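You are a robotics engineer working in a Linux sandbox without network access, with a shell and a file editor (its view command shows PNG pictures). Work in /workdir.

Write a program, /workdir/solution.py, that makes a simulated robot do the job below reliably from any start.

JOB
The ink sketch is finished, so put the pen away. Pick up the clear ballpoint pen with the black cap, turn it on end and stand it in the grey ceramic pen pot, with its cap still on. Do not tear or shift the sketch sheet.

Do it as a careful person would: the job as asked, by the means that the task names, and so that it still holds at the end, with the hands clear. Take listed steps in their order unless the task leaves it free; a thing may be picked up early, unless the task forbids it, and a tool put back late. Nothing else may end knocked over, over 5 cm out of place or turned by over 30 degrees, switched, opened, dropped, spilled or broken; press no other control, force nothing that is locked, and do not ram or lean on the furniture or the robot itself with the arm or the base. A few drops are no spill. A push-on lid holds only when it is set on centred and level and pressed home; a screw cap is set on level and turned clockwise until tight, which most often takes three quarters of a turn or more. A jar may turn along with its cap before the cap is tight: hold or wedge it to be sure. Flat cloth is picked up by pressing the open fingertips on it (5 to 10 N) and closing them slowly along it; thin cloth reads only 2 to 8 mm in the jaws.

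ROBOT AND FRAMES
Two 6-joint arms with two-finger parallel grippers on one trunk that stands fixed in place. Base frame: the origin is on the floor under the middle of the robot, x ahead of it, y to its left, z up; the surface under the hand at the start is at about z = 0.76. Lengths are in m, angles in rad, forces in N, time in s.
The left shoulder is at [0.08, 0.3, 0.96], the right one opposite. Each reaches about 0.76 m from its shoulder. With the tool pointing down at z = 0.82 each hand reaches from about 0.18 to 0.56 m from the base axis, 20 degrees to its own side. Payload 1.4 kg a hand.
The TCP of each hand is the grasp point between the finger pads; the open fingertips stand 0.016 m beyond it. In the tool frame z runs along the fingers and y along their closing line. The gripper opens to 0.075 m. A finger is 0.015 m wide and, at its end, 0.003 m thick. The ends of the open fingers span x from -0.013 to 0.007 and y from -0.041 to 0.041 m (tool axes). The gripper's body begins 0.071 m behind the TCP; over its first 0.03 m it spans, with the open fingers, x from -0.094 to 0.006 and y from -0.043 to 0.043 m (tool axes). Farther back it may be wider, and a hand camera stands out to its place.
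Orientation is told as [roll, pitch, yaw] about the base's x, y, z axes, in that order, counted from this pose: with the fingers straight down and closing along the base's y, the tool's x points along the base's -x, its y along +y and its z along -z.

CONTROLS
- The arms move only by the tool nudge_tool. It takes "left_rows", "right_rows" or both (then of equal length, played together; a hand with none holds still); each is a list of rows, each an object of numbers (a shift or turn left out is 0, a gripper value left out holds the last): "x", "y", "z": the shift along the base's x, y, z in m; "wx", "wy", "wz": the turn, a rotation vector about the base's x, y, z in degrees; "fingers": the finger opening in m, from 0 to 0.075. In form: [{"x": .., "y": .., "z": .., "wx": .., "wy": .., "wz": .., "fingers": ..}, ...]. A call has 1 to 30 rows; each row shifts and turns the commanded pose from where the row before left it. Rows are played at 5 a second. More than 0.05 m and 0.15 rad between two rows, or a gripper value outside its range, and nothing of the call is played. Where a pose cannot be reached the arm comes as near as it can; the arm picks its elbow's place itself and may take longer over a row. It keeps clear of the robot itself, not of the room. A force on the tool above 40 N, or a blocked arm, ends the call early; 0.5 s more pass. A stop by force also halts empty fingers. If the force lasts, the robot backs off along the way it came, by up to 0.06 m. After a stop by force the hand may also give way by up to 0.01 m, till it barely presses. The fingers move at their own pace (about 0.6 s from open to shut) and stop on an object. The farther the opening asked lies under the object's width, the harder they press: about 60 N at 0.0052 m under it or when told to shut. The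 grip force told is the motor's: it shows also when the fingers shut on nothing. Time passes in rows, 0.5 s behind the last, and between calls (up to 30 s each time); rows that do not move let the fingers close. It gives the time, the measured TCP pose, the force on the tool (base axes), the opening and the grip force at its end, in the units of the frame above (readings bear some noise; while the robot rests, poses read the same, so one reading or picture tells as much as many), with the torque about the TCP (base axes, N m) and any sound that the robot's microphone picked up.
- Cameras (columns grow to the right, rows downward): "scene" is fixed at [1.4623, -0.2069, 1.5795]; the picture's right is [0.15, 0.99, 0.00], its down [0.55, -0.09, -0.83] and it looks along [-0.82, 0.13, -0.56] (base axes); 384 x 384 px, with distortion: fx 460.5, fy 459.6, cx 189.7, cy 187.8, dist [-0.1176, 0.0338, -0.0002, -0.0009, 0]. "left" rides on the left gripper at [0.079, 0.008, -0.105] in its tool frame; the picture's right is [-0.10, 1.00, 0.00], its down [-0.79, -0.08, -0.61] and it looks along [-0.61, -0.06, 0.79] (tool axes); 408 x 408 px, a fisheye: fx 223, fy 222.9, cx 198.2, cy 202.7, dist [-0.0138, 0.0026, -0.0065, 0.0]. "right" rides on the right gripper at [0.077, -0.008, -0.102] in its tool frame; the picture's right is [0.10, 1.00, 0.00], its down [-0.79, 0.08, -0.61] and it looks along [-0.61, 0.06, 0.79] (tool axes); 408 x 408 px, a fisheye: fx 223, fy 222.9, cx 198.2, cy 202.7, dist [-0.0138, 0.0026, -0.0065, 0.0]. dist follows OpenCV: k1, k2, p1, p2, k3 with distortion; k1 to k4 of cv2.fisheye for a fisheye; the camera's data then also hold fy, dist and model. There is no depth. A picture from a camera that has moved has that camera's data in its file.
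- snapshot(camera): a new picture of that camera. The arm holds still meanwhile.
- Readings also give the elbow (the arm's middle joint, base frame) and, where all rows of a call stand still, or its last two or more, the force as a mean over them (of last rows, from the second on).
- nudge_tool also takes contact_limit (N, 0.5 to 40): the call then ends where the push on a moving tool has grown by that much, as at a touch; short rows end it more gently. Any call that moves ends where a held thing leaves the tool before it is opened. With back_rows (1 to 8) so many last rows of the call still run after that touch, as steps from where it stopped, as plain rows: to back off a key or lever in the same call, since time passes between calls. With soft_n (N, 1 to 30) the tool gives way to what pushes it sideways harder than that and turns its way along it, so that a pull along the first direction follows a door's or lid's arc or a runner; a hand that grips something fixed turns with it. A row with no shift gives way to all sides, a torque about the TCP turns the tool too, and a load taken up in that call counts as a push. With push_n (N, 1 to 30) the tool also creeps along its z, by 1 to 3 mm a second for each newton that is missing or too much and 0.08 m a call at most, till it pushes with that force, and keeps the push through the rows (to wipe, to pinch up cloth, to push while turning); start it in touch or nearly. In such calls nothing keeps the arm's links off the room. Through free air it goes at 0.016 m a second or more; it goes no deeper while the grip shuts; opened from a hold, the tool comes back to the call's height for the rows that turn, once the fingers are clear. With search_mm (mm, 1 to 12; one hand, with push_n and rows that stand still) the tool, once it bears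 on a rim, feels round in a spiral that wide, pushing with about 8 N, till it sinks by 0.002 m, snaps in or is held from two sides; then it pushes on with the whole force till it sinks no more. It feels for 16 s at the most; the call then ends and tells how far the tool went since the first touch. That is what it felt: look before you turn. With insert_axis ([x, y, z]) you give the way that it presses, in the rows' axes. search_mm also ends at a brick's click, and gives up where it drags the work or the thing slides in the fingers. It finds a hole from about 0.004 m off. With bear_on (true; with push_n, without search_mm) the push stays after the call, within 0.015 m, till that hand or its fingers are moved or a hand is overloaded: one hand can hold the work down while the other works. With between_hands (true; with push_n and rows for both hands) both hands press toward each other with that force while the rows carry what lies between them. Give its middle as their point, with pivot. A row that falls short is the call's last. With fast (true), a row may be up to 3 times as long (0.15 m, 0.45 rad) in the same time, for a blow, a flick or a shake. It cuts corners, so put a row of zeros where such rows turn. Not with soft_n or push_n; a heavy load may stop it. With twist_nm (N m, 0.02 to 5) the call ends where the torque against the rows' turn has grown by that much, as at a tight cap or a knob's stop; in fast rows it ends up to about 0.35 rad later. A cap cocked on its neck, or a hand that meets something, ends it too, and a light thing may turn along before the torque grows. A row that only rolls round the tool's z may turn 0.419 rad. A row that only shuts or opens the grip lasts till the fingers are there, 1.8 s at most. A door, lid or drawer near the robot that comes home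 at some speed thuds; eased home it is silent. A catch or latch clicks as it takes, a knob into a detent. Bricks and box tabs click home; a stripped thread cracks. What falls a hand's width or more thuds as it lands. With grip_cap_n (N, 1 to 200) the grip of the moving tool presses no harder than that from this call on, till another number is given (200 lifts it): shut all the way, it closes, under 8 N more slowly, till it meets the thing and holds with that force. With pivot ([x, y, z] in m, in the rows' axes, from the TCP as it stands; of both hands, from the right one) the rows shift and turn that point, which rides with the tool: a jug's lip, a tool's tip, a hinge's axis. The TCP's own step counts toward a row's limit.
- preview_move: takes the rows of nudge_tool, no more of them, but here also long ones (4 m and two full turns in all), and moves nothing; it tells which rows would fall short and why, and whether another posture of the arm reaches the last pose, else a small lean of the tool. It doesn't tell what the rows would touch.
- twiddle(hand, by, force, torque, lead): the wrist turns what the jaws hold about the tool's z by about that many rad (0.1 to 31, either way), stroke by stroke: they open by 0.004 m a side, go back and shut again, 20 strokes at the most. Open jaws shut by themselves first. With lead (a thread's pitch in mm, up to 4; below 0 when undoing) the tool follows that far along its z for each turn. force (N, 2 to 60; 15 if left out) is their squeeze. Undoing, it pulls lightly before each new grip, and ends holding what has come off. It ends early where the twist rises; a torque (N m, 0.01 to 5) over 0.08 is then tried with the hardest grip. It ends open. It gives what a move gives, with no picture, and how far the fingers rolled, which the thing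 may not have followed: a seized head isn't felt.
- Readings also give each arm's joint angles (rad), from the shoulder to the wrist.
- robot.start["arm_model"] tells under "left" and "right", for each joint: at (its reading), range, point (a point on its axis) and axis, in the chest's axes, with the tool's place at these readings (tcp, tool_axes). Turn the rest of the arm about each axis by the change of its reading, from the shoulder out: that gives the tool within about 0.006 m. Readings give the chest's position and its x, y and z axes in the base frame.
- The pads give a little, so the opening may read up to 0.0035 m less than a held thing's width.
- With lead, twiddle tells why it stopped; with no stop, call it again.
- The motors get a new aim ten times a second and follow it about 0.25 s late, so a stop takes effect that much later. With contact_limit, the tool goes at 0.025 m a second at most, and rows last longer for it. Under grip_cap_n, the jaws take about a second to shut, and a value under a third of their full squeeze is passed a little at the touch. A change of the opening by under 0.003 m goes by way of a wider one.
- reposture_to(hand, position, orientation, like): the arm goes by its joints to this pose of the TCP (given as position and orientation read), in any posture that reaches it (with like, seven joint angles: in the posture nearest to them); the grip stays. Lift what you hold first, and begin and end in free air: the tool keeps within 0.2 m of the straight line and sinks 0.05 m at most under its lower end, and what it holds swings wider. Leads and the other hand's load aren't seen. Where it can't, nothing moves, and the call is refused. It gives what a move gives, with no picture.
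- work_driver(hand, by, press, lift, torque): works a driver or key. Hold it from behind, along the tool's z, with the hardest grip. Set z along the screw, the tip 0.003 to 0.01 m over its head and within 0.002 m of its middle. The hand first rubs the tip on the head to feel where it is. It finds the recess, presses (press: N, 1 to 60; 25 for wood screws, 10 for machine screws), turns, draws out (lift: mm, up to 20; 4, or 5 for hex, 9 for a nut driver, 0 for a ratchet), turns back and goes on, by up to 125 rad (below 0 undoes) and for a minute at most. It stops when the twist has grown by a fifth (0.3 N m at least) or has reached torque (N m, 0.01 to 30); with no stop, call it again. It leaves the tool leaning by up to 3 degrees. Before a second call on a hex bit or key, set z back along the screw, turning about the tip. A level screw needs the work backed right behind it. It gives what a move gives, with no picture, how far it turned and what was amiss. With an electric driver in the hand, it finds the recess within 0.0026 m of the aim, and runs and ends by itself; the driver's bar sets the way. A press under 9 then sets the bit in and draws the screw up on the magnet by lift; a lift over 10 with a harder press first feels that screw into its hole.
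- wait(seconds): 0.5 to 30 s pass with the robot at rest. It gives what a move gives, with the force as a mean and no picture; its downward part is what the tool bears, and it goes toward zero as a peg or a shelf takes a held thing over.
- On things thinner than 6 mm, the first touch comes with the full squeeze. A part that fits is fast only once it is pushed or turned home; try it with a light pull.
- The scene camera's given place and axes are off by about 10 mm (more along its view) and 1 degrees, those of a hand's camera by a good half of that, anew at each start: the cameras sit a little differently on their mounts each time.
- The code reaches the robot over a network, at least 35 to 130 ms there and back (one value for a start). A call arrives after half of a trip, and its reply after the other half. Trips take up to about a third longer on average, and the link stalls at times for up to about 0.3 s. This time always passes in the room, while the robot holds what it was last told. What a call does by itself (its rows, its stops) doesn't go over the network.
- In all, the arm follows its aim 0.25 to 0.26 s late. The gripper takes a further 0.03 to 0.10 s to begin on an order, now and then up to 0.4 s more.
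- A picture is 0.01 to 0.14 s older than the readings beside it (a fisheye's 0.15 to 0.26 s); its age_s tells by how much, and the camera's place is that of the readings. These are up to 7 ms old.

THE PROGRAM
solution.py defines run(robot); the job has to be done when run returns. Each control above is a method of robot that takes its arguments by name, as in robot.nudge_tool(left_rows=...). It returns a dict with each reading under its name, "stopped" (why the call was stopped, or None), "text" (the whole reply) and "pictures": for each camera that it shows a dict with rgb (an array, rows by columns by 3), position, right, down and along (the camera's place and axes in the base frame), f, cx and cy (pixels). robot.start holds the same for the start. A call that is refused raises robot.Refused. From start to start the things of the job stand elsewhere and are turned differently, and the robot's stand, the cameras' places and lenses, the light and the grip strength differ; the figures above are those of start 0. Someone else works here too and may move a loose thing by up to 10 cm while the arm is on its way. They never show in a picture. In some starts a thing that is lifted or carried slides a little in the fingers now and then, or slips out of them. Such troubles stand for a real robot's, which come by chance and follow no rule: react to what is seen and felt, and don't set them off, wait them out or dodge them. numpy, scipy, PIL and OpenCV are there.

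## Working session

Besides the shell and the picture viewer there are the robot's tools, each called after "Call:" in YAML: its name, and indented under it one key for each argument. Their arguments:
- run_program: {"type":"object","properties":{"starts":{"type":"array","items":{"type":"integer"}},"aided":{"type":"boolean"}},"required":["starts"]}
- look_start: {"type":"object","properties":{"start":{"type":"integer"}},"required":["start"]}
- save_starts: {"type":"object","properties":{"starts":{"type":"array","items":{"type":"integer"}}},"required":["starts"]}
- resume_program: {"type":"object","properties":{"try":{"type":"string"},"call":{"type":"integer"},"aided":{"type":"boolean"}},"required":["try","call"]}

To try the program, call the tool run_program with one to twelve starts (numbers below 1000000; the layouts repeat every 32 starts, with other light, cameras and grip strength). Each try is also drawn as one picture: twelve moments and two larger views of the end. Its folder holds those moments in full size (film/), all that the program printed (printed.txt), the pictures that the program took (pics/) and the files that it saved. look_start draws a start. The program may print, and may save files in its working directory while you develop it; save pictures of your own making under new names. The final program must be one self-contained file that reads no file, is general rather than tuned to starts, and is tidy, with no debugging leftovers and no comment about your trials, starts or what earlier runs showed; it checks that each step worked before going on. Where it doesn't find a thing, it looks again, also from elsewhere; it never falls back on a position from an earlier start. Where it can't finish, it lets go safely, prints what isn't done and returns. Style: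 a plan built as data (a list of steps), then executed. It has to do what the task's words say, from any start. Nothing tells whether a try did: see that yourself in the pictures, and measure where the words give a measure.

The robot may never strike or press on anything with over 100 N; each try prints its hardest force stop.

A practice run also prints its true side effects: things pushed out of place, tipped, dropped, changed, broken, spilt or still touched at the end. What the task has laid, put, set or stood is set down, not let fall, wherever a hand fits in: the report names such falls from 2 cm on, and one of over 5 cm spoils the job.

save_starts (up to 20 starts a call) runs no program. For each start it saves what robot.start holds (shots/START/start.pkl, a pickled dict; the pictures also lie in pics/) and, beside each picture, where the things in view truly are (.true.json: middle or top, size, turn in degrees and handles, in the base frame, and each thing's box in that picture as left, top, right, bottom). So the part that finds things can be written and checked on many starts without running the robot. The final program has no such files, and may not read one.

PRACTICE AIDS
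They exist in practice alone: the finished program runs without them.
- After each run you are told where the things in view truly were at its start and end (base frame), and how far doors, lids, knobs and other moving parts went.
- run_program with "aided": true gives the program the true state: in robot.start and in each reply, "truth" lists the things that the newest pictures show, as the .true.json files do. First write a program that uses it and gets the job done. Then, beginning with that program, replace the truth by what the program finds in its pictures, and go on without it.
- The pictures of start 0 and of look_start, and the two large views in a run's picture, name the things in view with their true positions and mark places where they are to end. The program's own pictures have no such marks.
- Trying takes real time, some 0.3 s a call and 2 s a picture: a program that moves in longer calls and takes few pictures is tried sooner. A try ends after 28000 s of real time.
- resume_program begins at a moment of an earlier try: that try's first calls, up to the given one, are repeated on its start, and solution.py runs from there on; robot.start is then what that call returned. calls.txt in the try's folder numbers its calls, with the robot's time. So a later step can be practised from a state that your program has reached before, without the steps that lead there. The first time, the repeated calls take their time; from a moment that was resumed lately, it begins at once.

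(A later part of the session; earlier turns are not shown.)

View /tmp/speck.png

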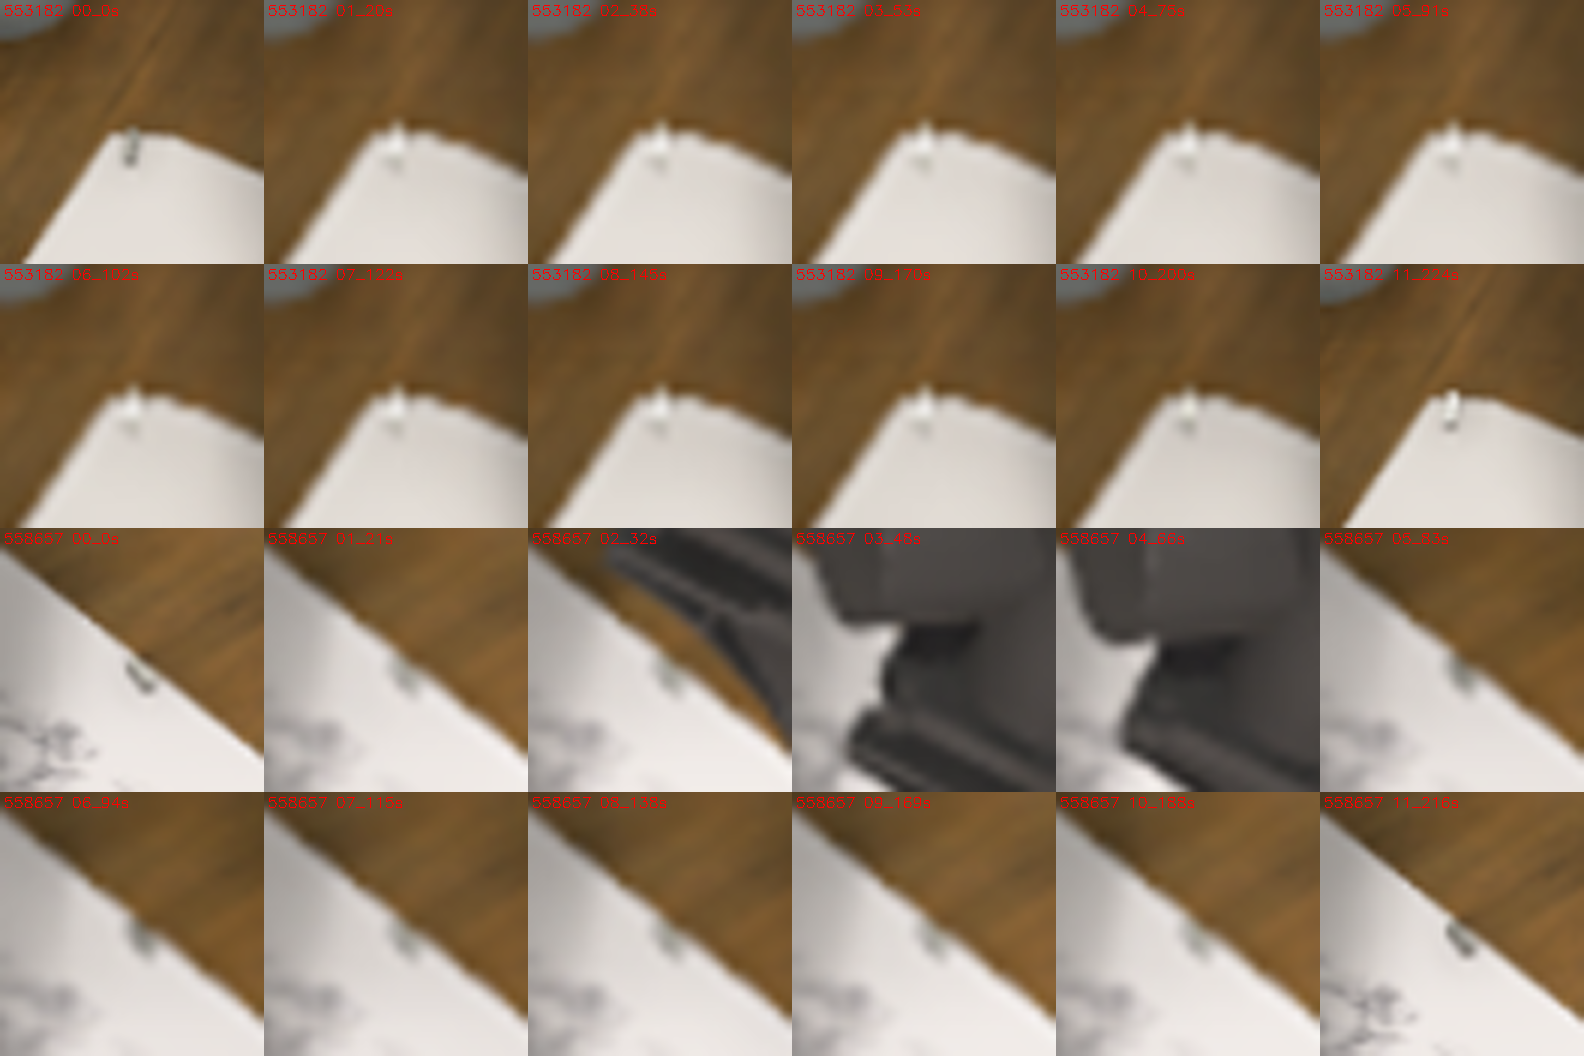

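Call:
run_program:
  starts: [625962,651716,671083,581960,548600,589177,594579,556565,606546,606431,664183]

```text
start 625962: the program ran to its end; ended at 220 s after 173 calls; force stops 0; side effects: none; picture: runs/045_start625962/film.png
truly, at the start (base frame, m): ballpoint pen middle [0.562, 0.141, 0.765], turned -51.0 degrees; pen pot middle [0.464, -0.223, 0.805], turned 158.0 degrees; model stand middle [0.569, 0.639, 0.43], turned 0.0 degrees; curtain ring middle [0.395, 0.435, 0.839], slid to -0.0 (shut 0.0, open -0.094); curtain ring middle [0.353, 0.435, 0.839], slid to -0.0 (shut 0.0, open -0.056); curtain ring middle [0.455, 0.435, 0.839], slid to 0.0 (shut 0.0, open -0.15); curtain ring middle [0.31, 0.435, 0.839], slid to -0.0 (shut 0.0, open -0.017); wing nut middle [0.383, -0.12, 0.816], turned 0.0 degrees; washer middle [0.383, -0.12, 0.804], turned 0.0 degrees; washer middle [0.383, -0.12, 0.802], turned 0.0 degrees; curtain ring middle [0.535, 0.435, 0.839], slid to 0.0 (shut 0.0, open -0.226); block magnet middle [0.51, 0.19, 0.763], turned 3.0 degrees; hex lock nut middle [0.383, -0.12, 0.797], turned 0.0 degrees; pen cap middle [0.534, 0.207, 0.766], turned -50.0 degrees; block magnet middle [0.514, -0.137, 0.763], turned 24.0 degrees; curtain ring middle [0.618, 0.435, 0.839], slid to 0.0 (shut 0.0, open -0.305)
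truly, at the end (base frame, m): ballpoint pen middle [0.457, -0.215, 0.826], turned 134.0 degrees; pen pot middle [0.464, -0.223, 0.805], turned 158.0 degrees; model stand middle [0.569, 0.639, 0.43], turned 0.0 degrees; curtain ring middle [0.31, 0.435, 0.839], slid to -0.0 (shut 0.0, open -0.017); curtain ring middle [0.353, 0.435, 0.839], slid to -0.0 (shut 0.0, open -0.056); curtain ring middle [0.395, 0.435, 0.839], slid to -0.0 (shut 0.0, open -0.094); pen cap middle [0.43, -0.187, 0.886], turned 134.0 degrees; curtain ring middle [0.455, 0.435, 0.839], slid to 0.0 (shut 0.0, open -0.15); wing nut middle [0.383, -0.12, 0.816], turned 0.0 degrees; curtain ring middle [0.535, 0.435, 0.839], slid to 0.0 (shut 0.0, open -0.226); washer middle [0.383, -0.12, 0.804], turned 0.0 degrees; washer middle [0.383, -0.12, 0.802], turned 0.0 degrees; hex lock nut middle [0.383, -0.12, 0.797], turned 0.0 degrees; curtain ring middle [0.618, 0.435, 0.839], slid to 0.0 (shut 0.0, open -0.305); block magnet middle [0.514, -0.137, 0.763], turned 24.0 degrees; pebble middle [0.545, 0.665, 0.917], turned 40.0 degrees
truly, parts that move: curtain ring slides from 0 (shut) to -94 (open) mm: -0 at the start, -0 to -0 on the way, -0 at the end; curtain ring slides from 0 (shut) to -56 (open) mm: -0 at the start, -0 to -0 on the way, -0 at the end; curtain ring slides from 0 (shut) to -150 (open) mm: 0 at the start, 0 to 0 on the way, 0 at the end; curtain ring slides from 0 (shut) to -17 (open) mm: -0 at the start, -0 to -0 on the way, -0 at the end; curtain ring slides from 0 (shut) to -226 (open) mm: 0 at the start, 0 to 0 on the way, 0 at the end; curtain ring slides from 0 (shut) to -305 (open) mm: 0 at the start, 0 to 0 on the way, 0 at the end; curtain ring slides from 0 (shut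) to -379 (open) mm: 0 at the start, 0 to 0 on the way, 0 at the end; model turntable turns from 0 (shut) to 90 (open) degrees: 0 at the start, 0 to 0 on the way, 0 at the end
pick: left hand
lay: left hand
pick: left hand
stand: left hand
confirm: left hand
park: left hand
the pen stands in the pot

start 651716: the program ran to its end; ended at 221 s after 170 calls; force stops 0; side effects: none; picture: runs/045_start651716/film.png
truly, at the start (base frame, m): ballpoint pen middle [0.462, 0.141, 0.765], turned -51.0 degrees; pen pot middle [0.504, -0.363, 0.805], turned -61.0 degrees; model stand middle [0.469, 0.639, 0.43], turned 0.0 degrees; curtain ring middle [0.435, 0.435, 0.839], slid to 0.0 (shut 0.0, open -0.226); curtain ring middle [0.355, 0.435, 0.839], slid to 0.0 (shut 0.0, open -0.15); pen cap middle [0.434, 0.207, 0.766], turned -50.0 degrees; block magnet middle [0.41, 0.19, 0.763], turned 3.0 degrees; curtain ring middle [0.295, 0.435, 0.839], slid to -0.0 (shut 0.0, open -0.094); curtain ring middle [0.253, 0.435, 0.839], slid to -0.0 (shut 0.0, open -0.056); block magnet middle [0.414, -0.137, 0.763], turned 24.0 degrees; wing nut middle [0.283, -0.12, 0.816], turned 0.0 degrees; washer middle [0.283, -0.12, 0.804], turned 0.0 degrees; washer middle [0.283, -0.12, 0.802], turned 0.0 degrees; hex lock nut middle [0.283, -0.12, 0.797], turned 0.0 degrees; curtain ring middle [0.596, 0.435, 0.839], slid to 0.0 (shut 0.0, open -0.379); push pin middle [0.645, 0.197, 0.773], turned 0.0 degrees
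truly, at the end (base frame, m): ballpoint pen middle [0.508, -0.353, 0.826], turned 44.0 degrees; pen pot middle [0.504, -0.363, 0.805], turned -61.0 degrees; model stand middle [0.469, 0.639, 0.43], turned 0.0 degrees; curtain ring middle [0.435, 0.435, 0.839], slid to 0.0 (shut 0.0, open -0.226); pen cap middle [0.535, -0.326, 0.887], turned 44.0 degrees; curtain ring middle [0.518, 0.435, 0.839], slid to 0.0 (shut 0.0, open -0.305); wing nut middle [0.283, -0.12, 0.816], turned 0.0 degrees; washer middle [0.283, -0.12, 0.804], turned 0.0 degrees; hex lock nut middle [0.283, -0.12, 0.797], turned 0.0 degrees; block magnet middle [0.41, 0.189, 0.763], turned 3.0 degrees; block magnet middle [0.414, -0.137, 0.763], turned 24.0 degrees; model turntable middle [0.4, 0.699, 0.901], turned to 0.0 degrees (shut 0.0, open 90.0); block magnet middle [0.408, 0.031, 0.763], turned 76.0 degrees; plaster cube middle [0.37, 0.735, 0.937], turned 25.0 degrees; plaster wedge middle [0.664, 0.552, 0.897], turned 15.0 degrees; bud vase middle [0.61, 0.64, 0.935], turned 0.0 degrees
truly, parts that move: curtain ring slides from 0 (shut) to -226 (open) mm: 0 at the start, 0 to 0 on the way, 0 at the end; curtain ring slides from 0 (shut) to -150 (open) mm: 0 at the start, 0 to 0 on the way, 0 at the end; curtain ring slides from 0 (shut) to -94 (open) mm: -0 at the start, -0 to -0 on the way, -0 at the end; curtain ring slides from 0 (shut) to -56 (open) mm: -0 at the start, -0 to -0 on the way, -0 at the end; curtain ring slides from 0 (shut) to -379 (open) mm: 0 at the start, 0 to 0 on the way, 0 at the end; pen drawer slides from 0 (shut) to 300 (open) mm: 0 at the start, 0 to 0 on the way, 0 at the end; curtain ring slides from 0 (shut) to -305 (open) mm: 0 at the start, 0 to 0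 on the way, 0 at the end; model turntable turns from 0 (shut) to 90 (open) degrees: 0 at the start, 0 to 0 on the way, 0 at the end
pick: left hand
lay: left hand
pick: right hand
stand: right hand
confirm: right hand
park: right hand
the pen stands in the pot

start 671083: the program ran to its end; ended at 223 s after 162 calls; force stops 0; side effects: none; picture: runs/045_start671083/film.png
truly, at the start (base frame, m): ballpoint pen middle [0.512, 0.091, 0.765], turned -51.0 degrees; pen pot middle [0.58, -0.283, 0.805], turned -150.0 degrees; model stand middle [0.519, 0.589, 0.43], turned 0.0 degrees; curtain ring middle [0.405, 0.385, 0.839], slid to 0.0 (shut 0.0, open -0.15); curtain ring middle [0.345, 0.385, 0.839], slid to -0.0 (shut 0.0, open -0.094); curtain ring middle [0.485, 0.385, 0.839], slid to 0.0 (shut 0.0, open -0.226); curtain ring middle [0.303, 0.385, 0.839], slid to -0.0 (shut 0.0, open -0.056); wing nut middle [0.333, -0.17, 0.816], turned 0.0 degrees; washer middle [0.333, -0.17, 0.804], turned 0.0 degrees; curtain ring middle [0.26, 0.385, 0.839], slid to -0.0 (shut 0.0, open -0.017); washer middle [0.333, -0.17, 0.802], turned 0.0 degrees; block magnet middle [0.464, -0.187, 0.763], turned 24.0 degrees; curtain ring middle [0.568, 0.385, 0.839], slid to 0.0 (shut 0.0, open -0.305); pen cap middle [0.484, 0.157, 0.766], turned -50.0 degrees; block magnet middle [0.46, 0.14, 0.763], turned 3.0 degrees; curtain ring middle [0.646, 0.385, 0.839], slid to 0.0 (shut 0.0, open -0.379)
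truly, at the end (base frame, m): ballpoint pen middle [0.59, -0.286, 0.826], turned 157.0 degrees; pen pot middle [0.58, -0.283, 0.805], turned -150.0 degrees; model stand middle [0.519, 0.589, 0.43], turned 0.0 degrees; curtain ring middle [0.345, 0.385, 0.839], slid to -0.0 (shut 0.0, open -0.094); curtain ring middle [0.405, 0.385, 0.839], slid to 0.0 (shut 0.0, open -0.15); curtain ring middle [0.485, 0.385, 0.839], slid to 0.0 (shut 0.0, open -0.226); wing nut middle [0.333, -0.17, 0.816], turned 0.0 degrees; curtain ring middle [0.568, 0.385, 0.839], slid to 0.0 (shut 0.0, open -0.305); pen cap middle [0.626, -0.3, 0.886], turned 157.0 degrees; block magnet middle [0.46, 0.139, 0.763], turned 3.0 degrees; pebble middle [0.495, 0.615, 0.917], turned 40.0 degrees; model turntable middle [0.45, 0.649, 0.901], turned to 0.0 degrees (shut 0.0, open 90.0); block magnet middle [0.457, -0.019, 0.763], turned 76.0 degrees; plaster wedge middle [0.714, 0.502, 0.897], turned 15.0 degrees; bud vase middle [0.66, 0.59, 0.935], turned 0.0 degrees
truly, parts that move: curtain ring slides from 0 (shut) to -150 (open) mm: 0 at the start, 0 to 0 on the way, 0 at the end; curtain ring slides from 0 (shut) to -94 (open) mm: -0 at the start, -0 to -0 on the way, -0 at the end; curtain ring slides from 0 (shut) to -226 (open) mm: 0 at the start, 0 to 0 on the way, 0 at the end; curtain ring slides from 0 (shut) to -56 (open) mm: -0 at the start, -0 to -0 on the way, -0 at the end; curtain ring slides from 0 (shut) to -17 (open) mm: -0 at the start, -0 to -0 on the way, -0 at the end; curtain ring slides from 0 (shut) to -305 (open) mm: 0 at the start, 0 to 0 on the way, 0 at the end; curtain ring slides from 0 (shut) to -379 (open) mm: 0 at the start, 0 to 0 on the way, 0 at the end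; model turntable turns from 0 (shut) to 90 (open) degrees: 0 at the start, 0 to 0 on the way, 0 at the end
pick: left hand
lay: left hand
pick: right hand
stand: right hand
confirm: right hand
park: right hand
the pen stands in the pot

start 581960: the program ran to its end; ended at 212 s after 163 calls; force stops 0; side effects: none; picture: runs/045_start581960/film.png
truly, at the start (base frame, m): ballpoint pen middle [0.562, 0.141, 0.765], turned -51.0 degrees; pen pot middle [0.653, -0.222, 0.805], turned 100.0 degrees; model stand middle [0.569, 0.639, 0.43], turned 0.0 degrees; curtain ring middle [0.395, 0.435, 0.839], slid to -0.0 (shut 0.0, open -0.094); curtain ring middle [0.353, 0.435, 0.839], slid to -0.0 (shut 0.0, open -0.056); curtain ring middle [0.455, 0.435, 0.839], slid to 0.0 (shut 0.0, open -0.15); curtain ring middle [0.31, 0.435, 0.839], slid to -0.0 (shut 0.0, open -0.017); wing nut middle [0.383, -0.12, 0.816], turned 0.0 degrees; washer middle [0.383, -0.12, 0.804], turned 0.0 degrees; curtain ring middle [0.535, 0.435, 0.839], slid to 0.0 (shut 0.0, open -0.226); washer middle [0.383, -0.12, 0.802], turned 0.0 degrees; hex lock nut middle [0.383, -0.12, 0.797], turned 0.0 degrees; block magnet middle [0.51, 0.19, 0.763], turned 3.0 degrees; pen cap middle [0.534, 0.207, 0.766], turned -50.0 degrees; block magnet middle [0.514, -0.137, 0.763], turned 24.0 degrees; curtain ring middle [0.618, 0.435, 0.839], slid to 0.0 (shut 0.0, open -0.305)
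truly, at the end (base frame, m): ballpoint pen middle [0.662, -0.228, 0.826], turned 100.0 degrees; pen pot middle [0.653, -0.222, 0.805], turned 100.0 degrees; model stand middle [0.569, 0.639, 0.43], turned 0.0 degrees; curtain ring middle [0.395, 0.435, 0.839], slid to -0.0 (shut 0.0, open -0.094); curtain ring middle [0.455, 0.435, 0.839], slid to 0.0 (shut 0.0, open -0.15); wing nut middle [0.383, -0.12, 0.816], turned 0.0 degrees; curtain ring middle [0.535, 0.435, 0.839], slid to 0.0 (shut 0.0, open -0.226); washer middle [0.383, -0.12, 0.802], turned 0.0 degrees; hex lock nut middle [0.383, -0.12, 0.797], turned 0.0 degrees; block magnet middle [0.51, 0.189, 0.763], turned 3.0 degrees; block magnet middle [0.514, -0.137, 0.763], turned 24.0 degrees; pen cap middle [0.686, -0.257, 0.887], turned 100.0 degrees; model turntable middle [0.5, 0.699, 0.901], turned to 0.0 degrees (shut 0.0, open 90.0); block magnet middle [0.508, 0.031, 0.763], turned 76.0 degrees
truly, parts that move: curtain ring slides from 0 (shut) to -94 (open) mm: -0 at the start, -0 to -0 on the way, -0 at the end; curtain ring slides from 0 (shut) to -56 (open) mm: -0 at the start, -0 to -0 on the way, -0 at the end; curtain ring slides from 0 (shut) to -150 (open) mm: 0 at the start, 0 to 0 on the way, 0 at the end; curtain ring slides from 0 (shut) to -17 (open) mm: -0 at the start, -0 to -0 on the way, -0 at the end; curtain ring slides from 0 (shut) to -226 (open) mm: 0 at the start, 0 to 0 on the way, 0 at the end; curtain ring slides from 0 (shut) to -305 (open) mm: 0 at the start, 0 to 0 on the way, 0 at the end; curtain ring slides from 0 (shut) to -379 (open) mm: 0 at the start, 0 to 0 on the way, 0 at the end; model turntable turns from 0 (shut) to 90 (open) degrees: 0 at the start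, 0 to 0 on the way, 0 at the end
pick: left hand
lay: left hand
pick: right hand
stand: right hand
confirm: right hand
park: right hand
the pen stands in the pot

start 548600: the program ran to its end; ended at 215 s after 165 calls; force stops 0; side effects: none; picture: runs/045_start548600/film.png
truly, at the start (base frame, m): ballpoint pen middle [0.512, 0.141, 0.765], turned -51.0 degrees; pen pot middle [0.484, -0.268, 0.805], turned -81.0 degrees; model stand middle [0.519, 0.639, 0.43], turned 0.0 degrees; curtain ring middle [0.405, 0.435, 0.839], slid to 0.0 (shut 0.0, open -0.15); curtain ring middle [0.345, 0.435, 0.839], slid to -0.0 (shut 0.0, open -0.094); curtain ring middle [0.485, 0.435, 0.839], slid to 0.0 (shut 0.0, open -0.226); curtain ring middle [0.303, 0.435, 0.839], slid to -0.0 (shut 0.0, open -0.056); pen cap middle [0.484, 0.207, 0.766], turned -50.0 degrees; block magnet middle [0.46, 0.19, 0.763], turned 3.0 degrees; curtain ring middle [0.26, 0.435, 0.839], slid to -0.0 (shut 0.0, open -0.017); wing nut middle [0.333, -0.12, 0.816], turned 0.0 degrees; washer middle [0.333, -0.12, 0.804], turned 0.0 degrees; washer middle [0.333, -0.12, 0.802], turned 0.0 degrees; hex lock nut middle [0.333, -0.12, 0.797], turned 0.0 degrees; block magnet middle [0.464, -0.137, 0.763], turned 24.0 degrees; curtain ring middle [0.646, 0.435, 0.839], slid to 0.0 (shut 0.0, open -0.379)
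truly, at the end (base frame, m): ballpoint pen middle [0.473, -0.267, 0.826], turned -141.0 degrees; pen pot middle [0.484, -0.268, 0.805], turned -81.0 degrees; model stand middle [0.519, 0.639, 0.43], turned 0.0 degrees; pen cap middle [0.436, -0.271, 0.887], turned -141.0 degrees; curtain ring middle [0.345, 0.435, 0.839], slid to -0.0 (shut 0.0, open -0.094); curtain ring middle [0.405, 0.435, 0.839], slid to 0.0 (shut 0.0, open -0.15); curtain ring middle [0.485, 0.435, 0.839], slid to 0.0 (shut 0.0, open -0.226); wing nut middle [0.333, -0.12, 0.816], turned 0.0 degrees; washer middle [0.333, -0.12, 0.804], turned 0.0 degrees; washer middle [0.333, -0.12, 0.802], turned 0.0 degrees; hex lock nut middle [0.333, -0.12, 0.797], turned 0.0 degrees; block magnet middle [0.46, 0.189, 0.763], turned 3.0 degrees; curtain ring middle [0.568, 0.435, 0.839], slid to 0.0 (shut 0.0, open -0.305); block magnet middle [0.464, -0.137, 0.763], turned 24.0 degrees; block magnet middle [0.458, 0.031, 0.763], turned 76.0 degrees
truly, parts that move: curtain ring slides from 0 (shut) to -150 (open) mm: 0 at the start, 0 to 0 on the way, 0 at the end; curtain ring slides from 0 (shut) to -94 (open) mm: -0 at the start, -0 to -0 on the way, -0 at the end; curtain ring slides from 0 (shut) to -226 (open) mm: 0 at the start, 0 to 0 on the way, 0 at the end; curtain ring slides from 0 (shut) to -56 (open) mm: -0 at the start, -0 to -0 on the way, -0 at the end; curtain ring slides from 0 (shut) to -17 (open) mm: -0 at the start, -0 to -0 on the way, -0 at the end; curtain ring slides from 0 (shut) to -379 (open) mm: 0 at the start, 0 to 0 on the way, 0 at the end; curtain ring slides from 0 (shut) to -305 (open) mm: 0 at the start, 0 to 0 on the way, 0 at the end; model turntable turns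 from 0 (shut) to 90 (open) degrees: 0 at the start, 0 to 0 on the way, 0 at the end
pick: left hand
lay: left hand
pick: right hand
stand: right hand
confirm: right hand
park: right hand
the pen stands in the pot

start 589177: the program ran to its end; ended at 210 s after 162 calls; force stops 0; side effects: none; picture: runs/045_start589177/film.png
truly, at the start (base frame, m): ballpoint pen middle [0.462, 0.141, 0.765], turned -51.0 degrees; pen pot middle [0.497, -0.249, 0.805], turned 80.0 degrees; model stand middle [0.469, 0.639, 0.43], turned 0.0 degrees; curtain ring middle [0.435, 0.435, 0.839], slid to 0.0 (shut 0.0, open -0.226); curtain ring middle [0.355, 0.435, 0.839], slid to 0.0 (shut 0.0, open -0.15); pen cap middle [0.434, 0.207, 0.766], turned -50.0 degrees; block magnet middle [0.41, 0.19, 0.763], turned 3.0 degrees; curtain ring middle [0.295, 0.435, 0.839], slid to -0.0 (shut 0.0, open -0.094); curtain ring middle [0.518, 0.435, 0.839], slid to 0.0 (shut 0.0, open -0.305); block magnet middle [0.414, -0.137, 0.763], turned 24.0 degrees; curtain ring middle [0.253, 0.435, 0.839], slid to -0.0 (shut 0.0, open -0.056); wing nut middle [0.283, -0.12, 0.816], turned 0.0 degrees; washer middle [0.283, -0.12, 0.804], turned 0.0 degrees; washer middle [0.283, -0.12, 0.802], turned 0.0 degrees; hex lock nut middle [0.283, -0.12, 0.797], turned 0.0 degrees; curtain ring middle [0.596, 0.435, 0.839], slid to 0.0 (shut 0.0, open -0.379)
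truly, at the end (base frame, m): ballpoint pen middle [0.509, -0.247, 0.826], turned 44.0 degrees; pen pot middle [0.497, -0.249, 0.805], turned 80.0 degrees; model stand middle [0.469, 0.639, 0.43], turned 0.0 degrees; curtain ring middle [0.355, 0.435, 0.839], slid to 0.0 (shut 0.0, open -0.15); curtain ring middle [0.435, 0.435, 0.839], slid to 0.0 (shut 0.0, open -0.226); pen cap middle [0.537, -0.222, 0.887], turned 44.0 degrees; curtain ring middle [0.518, 0.435, 0.839], slid to 0.0 (shut 0.0, open -0.305); wing nut middle [0.283, -0.12, 0.816], turned 0.0 degrees; block magnet middle [0.41, 0.19, 0.763], turned 3.0 degrees; washer middle [0.283, -0.12, 0.804], turned 0.0 degrees; washer middle [0.283, -0.12, 0.802], turned 0.0 degrees; model turntable middle [0.4, 0.699, 0.901], turned to 0.0 degrees (shut 0.0, open 90.0); block magnet middle [0.408, 0.031, 0.763], turned 76.0 degrees; plaster wedge middle [0.664, 0.552, 0.897], turned 15.0 degrees; push pin middle [0.645, 0.197, 0.773], turned 0.0 degrees; bud vase middle [0.61, 0.64, 0.935], turned 0.0 degrees
truly, parts that move: curtain ring slides from 0 (shut) to -226 (open) mm: 0 at the start, 0 to 0 on the way, 0 at the end; curtain ring slides from 0 (shut) to -150 (open) mm: 0 at the start, 0 to 0 on the way, 0 at the end; curtain ring slides from 0 (shut) to -94 (open) mm: -0 at the start, -0 to -0 on the way, -0 at the end; curtain ring slides from 0 (shut) to -305 (open) mm: 0 at the start, 0 to 0 on the way, 0 at the end; curtain ring slides from 0 (shut) to -56 (open) mm: -0 at the start, -0 to -0 on the way, -0 at the end; curtain ring slides from 0 (shut) to -379 (open) mm: 0 at the start, 0 to 0 on the way, 0 at the end; model turntable turns from 0 (shut) to 90 (open) degrees: 0 at the start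, 0 to 0 on the way, 0 at the end; curtain ring slides from 0 (shut) to -439 (open) mm: 0 at the start, 0 to 0 on the way, 0 at the end
pick: left hand
lay: left hand
pick: right hand
stand: right hand
confirm: right hand
park: right hand
the pen stands in the pot

start 594579: the program ran to its end; ended at 218 s after 173 calls; force stops 0; side effects: none; picture: runs/045_start594579/film.png
truly, at the start (base frame, m): ballpoint pen middle [0.462, 0.141, 0.765], turned -51.0 degrees; pen pot middle [0.567, -0.259, 0.805], turned -17.0 degrees; model stand middle [0.469, 0.639, 0.43], turned 0.0 degrees; curtain ring middle [0.355, 0.435, 0.839], slid to 0.0 (shut 0.0, open -0.15); curtain ring middle [0.435, 0.435, 0.839], slid to 0.0 (shut 0.0, open -0.226); pen cap middle [0.434, 0.207, 0.766], turned -50.0 degrees; block magnet middle [0.41, 0.19, 0.763], turned 3.0 degrees; curtain ring middle [0.295, 0.435, 0.839], slid to -0.0 (shut 0.0, open -0.094); curtain ring middle [0.253, 0.435, 0.839], slid to -0.0 (shut 0.0, open -0.056); block magnet middle [0.414, -0.137, 0.763], turned 24.0 degrees; wing nut middle [0.283, -0.12, 0.816], turned 0.0 degrees; washer middle [0.283, -0.12, 0.804], turned 0.0 degrees; washer middle [0.283, -0.12, 0.802], turned 0.0 degrees; hex lock nut middle [0.283, -0.12, 0.797], turned 0.0 degrees; push pin middle [0.645, 0.197, 0.773], turned 0.0 degrees; block magnet middle [0.407, 0.031, 0.763], turned 76.0 degrees
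truly, at the end (base frame, m): ballpoint pen middle [0.571, -0.247, 0.826], turned -177.0 degrees; pen pot middle [0.567, -0.259, 0.805], turned -17.0 degrees; model stand middle [0.469, 0.639, 0.43], turned 0.0 degrees; curtain ring middle [0.295, 0.435, 0.839], slid to -0.0 (shut 0.0, open -0.094); curtain ring middle [0.253, 0.435, 0.839], slid to -0.0 (shut 0.0, open -0.056); curtain ring middle [0.21, 0.435, 0.839], slid to -0.0 (shut 0.0, open -0.017); curtain ring middle [0.435, 0.435, 0.839], slid to 0.0 (shut 0.0, open -0.226); curtain ring middle [0.518, 0.435, 0.839], slid to 0.0 (shut 0.0, open -0.305); wing nut middle [0.283, -0.12, 0.816], turned 0.0 degrees; washer middle [0.283, -0.12, 0.804], turned 0.0 degrees; block magnet middle [0.41, 0.189, 0.763], turned 3.0 degrees; pen cap middle [0.599, -0.224, 0.888], turned -177.0 degrees; curtain ring middle [0.596, 0.435, 0.839], slid to 0.0 (shut 0.0, open -0.379); block magnet middle [0.408, 0.031, 0.763], turned 76.0 degrees; plaster wedge middle [0.664, 0.552, 0.897], turned 15.0 degrees; push pin middle [0.645, 0.197, 0.773], turned 0.0 degrees
truly, parts that move: curtain ring slides from 0 (shut) to -150 (open) mm: 0 at the start, 0 to 0 on the way, 0 at the end; curtain ring slides from 0 (shut) to -226 (open) mm: 0 at the start, 0 to 0 on the way, 0 at the end; curtain ring slides from 0 (shut) to -94 (open) mm: -0 at the start, -0 to -0 on the way, -0 at the end; curtain ring slides from 0 (shut) to -56 (open) mm: -0 at the start, -0 to -0 on the way, -0 at the end; model turntable turns from 0 (shut) to 90 (open) degrees: 0 at the start, 0 to 0 on the way, 0 at the end; curtain ring slides from 0 (shut) to -439 (open) mm: 0 at the start, 0 to 0 on the way, 0 at the end; curtain ring slides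 from 0 (shut) to -305 (open) mm: 0 at the start, 0 to 0 on the way, 0 at the end; curtain ring slides from 0 (shut) to -379 (open) mm: 0 at the start, 0 to 0 on the way, 0 at the end
pick: left hand
lay: left hand
pick: right hand
stand: right hand
confirm: right hand
park: right hand
the pen stands in the pot

start 556565: the program ran to its end; ended at 211 s after 156 calls; force stops 0; side effects: none; picture: runs/045_start556565/film.png
truly, at the start (base frame, m): ballpoint pen middle [0.562, 0.141, 0.765], turned -51.0 degrees; pen pot middle [0.595, -0.235, 0.805], turned -82.0 degrees; model stand middle [0.569, 0.639, 0.43], turned 0.0 degrees; curtain ring middle [0.395, 0.435, 0.839], slid to -0.0 (shut 0.0, open -0.094); curtain ring middle [0.353, 0.435, 0.839], slid to -0.0 (shut 0.0, open -0.056); curtain ring middle [0.455, 0.435, 0.839], slid to 0.0 (shut 0.0, open -0.15); curtain ring middle [0.31, 0.435, 0.839], slid to -0.0 (shut 0.0, open -0.017); curtain ring middle [0.535, 0.435, 0.839], slid to 0.0 (shut 0.0, open -0.226); wing nut middle [0.383, -0.12, 0.816], turned 0.0 degrees; block magnet middle [0.51, 0.19, 0.763], turned 3.0 degrees; washer middle [0.383, -0.12, 0.804], turned 0.0 degrees; washer middle [0.383, -0.12, 0.802], turned 0.0 degrees; pen cap middle [0.534, 0.207, 0.766], turned -50.0 degrees; hex lock nut middle [0.383, -0.12, 0.797], turned 0.0 degrees; block magnet middle [0.514, -0.137, 0.763], turned 24.0 degrees; block magnet middle [0.507, 0.031, 0.763], turned 76.0 degrees
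truly, at the end (base frame, m): ballpoint pen middle [0.601, -0.244, 0.826], turned 127.0 degrees; pen pot middle [0.595, -0.235, 0.805], turned -82.0 degrees; model stand middle [0.569, 0.639, 0.43], turned 0.0 degrees; curtain ring middle [0.353, 0.435, 0.839], slid to -0.0 (shut 0.0, open -0.056); curtain ring middle [0.395, 0.435, 0.839], slid to -0.0 (shut 0.0, open -0.094); curtain ring middle [0.455, 0.435, 0.839], slid to 0.0 (shut 0.0, open -0.15); wing nut middle [0.383, -0.12, 0.816], turned 0.0 degrees; curtain ring middle [0.535, 0.435, 0.839], slid to 0.0 (shut 0.0, open -0.226); hex lock nut middle [0.383, -0.12, 0.797], turned 0.0 degrees; pen cap middle [0.622, -0.276, 0.886], turned 127.0 degrees; curtain ring middle [0.618, 0.435, 0.839], slid to 0.0 (shut 0.0, open -0.305); block magnet middle [0.514, -0.137, 0.763], turned 24.0 degrees; block magnet middle [0.508, 0.031, 0.763], turned 76.0 degrees
truly, parts that move: curtain ring slides from 0 (shut) to -94 (open) mm: -0 at the start, -0 to -0 on the way, -0 at the end; curtain ring slides from 0 (shut) to -56 (open) mm: -0 at the start, -0 to -0 on the way, -0 at the end; curtain ring slides from 0 (shut) to -150 (open) mm: 0 at the start, 0 to 0 on the way, 0 at the end; curtain ring slides from 0 (shut) to -17 (open) mm: -0 at the start, -0 to -0 on the way, -0 at the end; curtain ring slides from 0 (shut) to -226 (open) mm: 0 at the start, 0 to 0 on the way, 0 at the end; curtain ring slides from 0 (shut) to -305 (open) mm: 0 at the start, 0 to 0 on the way, 0 at the end; model turntable turns from 0 (shut) to 90 (open) degrees: 0 at the start, 0 to 0 on the way, 0 at the end; curtain ring slides from 0 (shut) to -379 (open) mm: 0 at the start, 0 to 0 on the way, 0 at the end
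pick: left hand
lay: left hand
pick: right hand
stand: right hand
confirm: right hand
park: right hand
the pen stands in the pot

start 606546: the program ran to its end; ended at 212 s after 160 calls; force stops 0; side effects: none; picture: runs/045_start606546/film.png
truly, at the start (base frame, m): ballpoint pen middle [0.512, 0.091, 0.765], turned -51.0 degrees; pen pot middle [0.45, -0.277, 0.805], turned -88.0 degrees; model stand middle [0.519, 0.589, 0.43], turned 0.0 degrees; curtain ring middle [0.405, 0.385, 0.839], slid to 0.0 (shut 0.0, open -0.15); curtain ring middle [0.345, 0.385, 0.839], slid to -0.0 (shut 0.0, open -0.094); curtain ring middle [0.303, 0.385, 0.839], slid to -0.0 (shut 0.0, open -0.056); wing nut middle [0.333, -0.17, 0.816], turned 0.0 degrees; curtain ring middle [0.26, 0.385, 0.839], slid to -0.0 (shut 0.0, open -0.017); washer middle [0.333, -0.17, 0.804], turned 0.0 degrees; washer middle [0.333, -0.17, 0.802], turned 0.0 degrees; hex lock nut middle [0.333, -0.17, 0.797], turned 0.0 degrees; block magnet middle [0.464, -0.187, 0.763], turned 24.0 degrees; curtain ring middle [0.568, 0.385, 0.839], slid to 0.0 (shut 0.0, open -0.305); pen cap middle [0.484, 0.157, 0.766], turned -50.0 degrees; block magnet middle [0.46, 0.14, 0.763], turned 3.0 degrees; curtain ring middle [0.646, 0.385, 0.839], slid to 0.0 (shut 0.0, open -0.379)
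truly, at the end (base frame, m): ballpoint pen middle [0.439, -0.275, 0.826], turned 180.0 degrees; pen pot middle [0.45, -0.277, 0.805], turned -88.0 degrees; model stand middle [0.519, 0.589, 0.43], turned 0.0 degrees; pen cap middle [0.401, -0.274, 0.887], turned 180.0 degrees; curtain ring middle [0.303, 0.385, 0.839], slid to -0.0 (shut 0.0, open -0.056); curtain ring middle [0.345, 0.385, 0.839], slid to -0.0 (shut 0.0, open -0.094); curtain ring middle [0.26, 0.385, 0.839], slid to -0.0 (shut 0.0, open -0.017); curtain ring middle [0.405, 0.385, 0.839], slid to 0.0 (shut 0.0, open -0.15); curtain ring middle [0.485, 0.385, 0.839], slid to 0.0 (shut 0.0, open -0.226); wing nut middle [0.333, -0.17, 0.816], turned 0.0 degrees; model turntable middle [0.45, 0.649, 0.901], turned to 0.0 degrees (shut 0.0, open 90.0); block magnet middle [0.458, -0.019, 0.763], turned 76.0 degrees; plaster wedge middle [0.714, 0.502, 0.897], turned 15.0 degrees; bud vase middle [0.66, 0.59, 0.935], turned 0.0 degrees
truly, parts that move: curtain ring slides from 0 (shut) to -150 (open) mm: 0 at the start, 0 to 0 on the way, 0 at the end; curtain ring slides from 0 (shut) to -94 (open) mm: -0 at the start, -0 to -0 on the way, -0 at the end; curtain ring slides from 0 (shut) to -56 (open) mm: -0 at the start, -0 to -0 on the way, -0 at the end; curtain ring slides from 0 (shut) to -17 (open) mm: -0 at the start, -0 to -0 on the way, -0 at the end; curtain ring slides from 0 (shut) to -305 (open) mm: 0 at the start, 0 to 0 on the way, 0 at the end; curtain ring slides from 0 (shut) to -379 (open) mm: 0 at the start, 0 to 0 on the way, 0 at the end; curtain ring slides from 0 (shut) to -226 (open) mm: 0 at the start, 0 to 0 on the way, 0 at the end; model turntable turns from 0 (shut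) to 90 (open) degrees: 0 at the start, 0 to 0 on the way, 0 at the end
pick: left hand
lay: left hand
pick: right hand
stand: right hand
confirm: right hand
park: right hand
the pen stands in the pot

start 606431: the program ran to its end; ended at 212 s after 163 calls; force stops 0; side effects: none; picture: runs/045_start606431/film.png
truly, at the start (base frame, m): ballpoint pen middle [0.462, 0.141, 0.765], turned -51.0 degrees; pen pot middle [0.383, -0.287, 0.805], turned 0.0 degrees; model stand middle [0.469, 0.639, 0.43], turned 0.0 degrees; curtain ring middle [0.435, 0.435, 0.839], slid to 0.0 (shut 0.0, open -0.226); curtain ring middle [0.355, 0.435, 0.839], slid to 0.0 (shut 0.0, open -0.15); pen cap middle [0.434, 0.207, 0.766], turned -50.0 degrees; block magnet middle [0.41, 0.19, 0.763], turned 3.0 degrees; curtain ring middle [0.295, 0.435, 0.839], slid to -0.0 (shut 0.0, open -0.094); block magnet middle [0.414, -0.137, 0.763], turned 24.0 degrees; curtain ring middle [0.253, 0.435, 0.839], slid to -0.0 (shut 0.0, open -0.056); wing nut middle [0.283, -0.12, 0.816], turned 0.0 degrees; washer middle [0.283, -0.12, 0.804], turned 0.0 degrees; washer middle [0.283, -0.12, 0.802], turned 0.0 degrees; hex lock nut middle [0.283, -0.12, 0.797], turned 0.0 degrees; push pin middle [0.645, 0.197, 0.773], turned 0.0 degrees; block magnet middle [0.407, 0.031, 0.763], turned 76.0 degrees
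truly, at the end (base frame, m): ballpoint pen middle [0.379, -0.297, 0.826], turned 112.0 degrees; pen pot middle [0.383, -0.287, 0.805], turned 0.0 degrees; model stand middle [0.469, 0.639, 0.43], turned 0.0 degrees; pen cap middle [0.376, -0.335, 0.887], turned 112.0 degrees; curtain ring middle [0.435, 0.435, 0.839], slid to 0.0 (shut 0.0, open -0.226); curtain ring middle [0.518, 0.435, 0.839], slid to 0.0 (shut 0.0, open -0.305); wing nut middle [0.283, -0.12, 0.816], turned 0.0 degrees; washer middle [0.283, -0.12, 0.804], turned 0.0 degrees; washer middle [0.283, -0.12, 0.802], turned 0.0 degrees; block magnet middle [0.41, 0.189, 0.763], turned 3.0 degrees; hex lock nut middle [0.283, -0.12, 0.797], turned 0.0 degrees; curtain ring middle [0.596, 0.435, 0.839], slid to 0.0 (shut 0.0, open -0.379); block magnet middle [0.408, 0.031, 0.763], turned 76.0 degrees; plaster wedge middle [0.664, 0.552, 0.897], turned 15.0 degrees; bud vase middle [0.61, 0.64, 0.935], turned 0.0 degrees; sketch sheet middle [0.525, 0.025, 0.76], its own corners [[0.411, -0.15, 0.76], [0.65, -0.15, 0.76], [0.65, 0.2, 0.76], [0.4, 0.2, 0.76]], 100% lying open
truly, parts that move: curtain ring slides from 0 (shut) to -226 (open) mm: 0 at the start, 0 to 0 on the way, 0 at the end; curtain ring slides from 0 (shut) to -150 (open) mm: 0 at the start, 0 to 0 on the way, 0 at the end; curtain ring slides from 0 (shut) to -94 (open) mm: -0 at the start, -0 to -0 on the way, -0 at the end; curtain ring slides from 0 (shut) to -56 (open) mm: -0 at the start, -0 to -0 on the way, -0 at the end; curtain ring slides from 0 (shut) to -439 (open) mm: 0 at the start, 0 to 0 on the way, 0 at the end; curtain ring slides from 0 (shut) to -305 (open) mm: 0 at the start, 0 to 0 on the way, 0 at the end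; curtain ring slides from 0 (shut) to -379 (open) mm: 0 at the start, 0 to 0 on the way, 0 at the end; model turntable turns from 0 (shut) to 90 (open) degrees: 0 at the start, 0 to 0 on the way, 0 at the end
pick: left hand
lay: left hand
pick: right hand
stand: right hand
confirm: right hand
park: right hand
the pen stands in the pot

start 664183: the program ran to its end; ended at 216 s after 169 calls; force stops 0; side effects: none; picture: runs/045_start664183/film.png
truly, at the start (base frame, m): ballpoint pen middle [0.562, 0.141, 0.765], turned -51.0 degrees; pen pot middle [0.712, -0.256, 0.805], turned 57.0 degrees; model stand middle [0.569, 0.639, 0.43], turned 0.0 degrees; curtain ring middle [0.395, 0.435, 0.839], slid to -0.0 (shut 0.0, open -0.094); curtain ring middle [0.353, 0.435, 0.839], slid to -0.0 (shut 0.0, open -0.056); curtain ring middle [0.455, 0.435, 0.839], slid to 0.0 (shut 0.0, open -0.15); curtain ring middle [0.31, 0.435, 0.839], slid to -0.0 (shut 0.0, open -0.017); wing nut middle [0.383, -0.12, 0.816], turned 0.0 degrees; washer middle [0.383, -0.12, 0.804], turned 0.0 degrees; washer middle [0.383, -0.12, 0.802], turned 0.0 degrees; curtain ring middle [0.535, 0.435, 0.839], slid to 0.0 (shut 0.0, open -0.226); hex lock nut middle [0.383, -0.12, 0.797], turned 0.0 degrees; block magnet middle [0.51, 0.19, 0.763], turned 3.0 degrees; pen cap middle [0.534, 0.207, 0.766], turned -50.0 degrees; block magnet middle [0.514, -0.137, 0.763], turned 24.0 degrees; curtain ring middle [0.618, 0.435, 0.839], slid to 0.0 (shut 0.0, open -0.305)
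truly, at the end (base frame, m): ballpoint pen middle [0.701, -0.257, 0.826], turned 114.0 degrees; pen pot middle [0.712, -0.256, 0.805], turned 57.0 degrees; model stand middle [0.569, 0.639, 0.43], turned 0.0 degrees; curtain ring middle [0.31, 0.435, 0.839], slid to -0.0 (shut 0.0, open -0.017); curtain ring middle [0.353, 0.435, 0.839], slid to -0.0 (shut 0.0, open -0.056); curtain ring middle [0.395, 0.435, 0.839], slid to -0.0 (shut 0.0, open -0.094); curtain ring middle [0.455, 0.435, 0.839], slid to 0.0 (shut 0.0, open -0.15); wing nut middle [0.383, -0.12, 0.816], turned 0.0 degrees; curtain ring middle [0.535, 0.435, 0.839], slid to 0.0 (shut 0.0, open -0.226); block magnet middle [0.51, 0.19, 0.763], turned 3.0 degrees; curtain ring middle [0.618, 0.435, 0.839], slid to 0.0 (shut 0.0, open -0.305); pen cap middle [0.663, -0.253, 0.887], turned 114.0 degrees; pebble middle [0.545, 0.665, 0.917], turned 40.0 degrees; model turntable middle [0.5, 0.699, 0.901], turned to 0.0 degrees (shut 0.0, open 90.0); curtain ring middle [0.696, 0.435, 0.839], slid to 0.0 (shut 0.0, open -0.379); block magnet middle [0.508, 0.031, 0.763], turned 76.0 degrees
truly, parts that move: curtain ring slides from 0 (shut) to -94 (open) mm: -0 at the start, -0 to -0 on the way, -0 at the end; curtain ring slides from 0 (shut) to -56 (open) mm: -0 at the start, -0 to -0 on the way, -0 at the end; curtain ring slides from 0 (shut) to -150 (open) mm: 0 at the start, 0 to 0 on the way, 0 at the end; curtain ring slides from 0 (shut) to -17 (open) mm: -0 at the start, -0 to -0 on the way, -0 at the end; curtain ring slides from 0 (shut) to -226 (open) mm: 0 at the start, 0 to 0 on the way, 0 at the end; curtain ring slides from 0 (shut) to -305 (open) mm: 0 at the start, 0 to 0 on the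 way, 0 at the end; curtain ring slides from 0 (shut) to -379 (open) mm: 0 at the start, 0 to 0 on the way, 0 at the end; model turntable turns from 0 (shut) to 90 (open) degrees: 0 at the start, 0 to 0 on the way, 0 at the end
pick: left hand
lay: left hand
pick: right hand
stand: right hand
confirm: right hand
park: right hand
the pen stands in the pot
```

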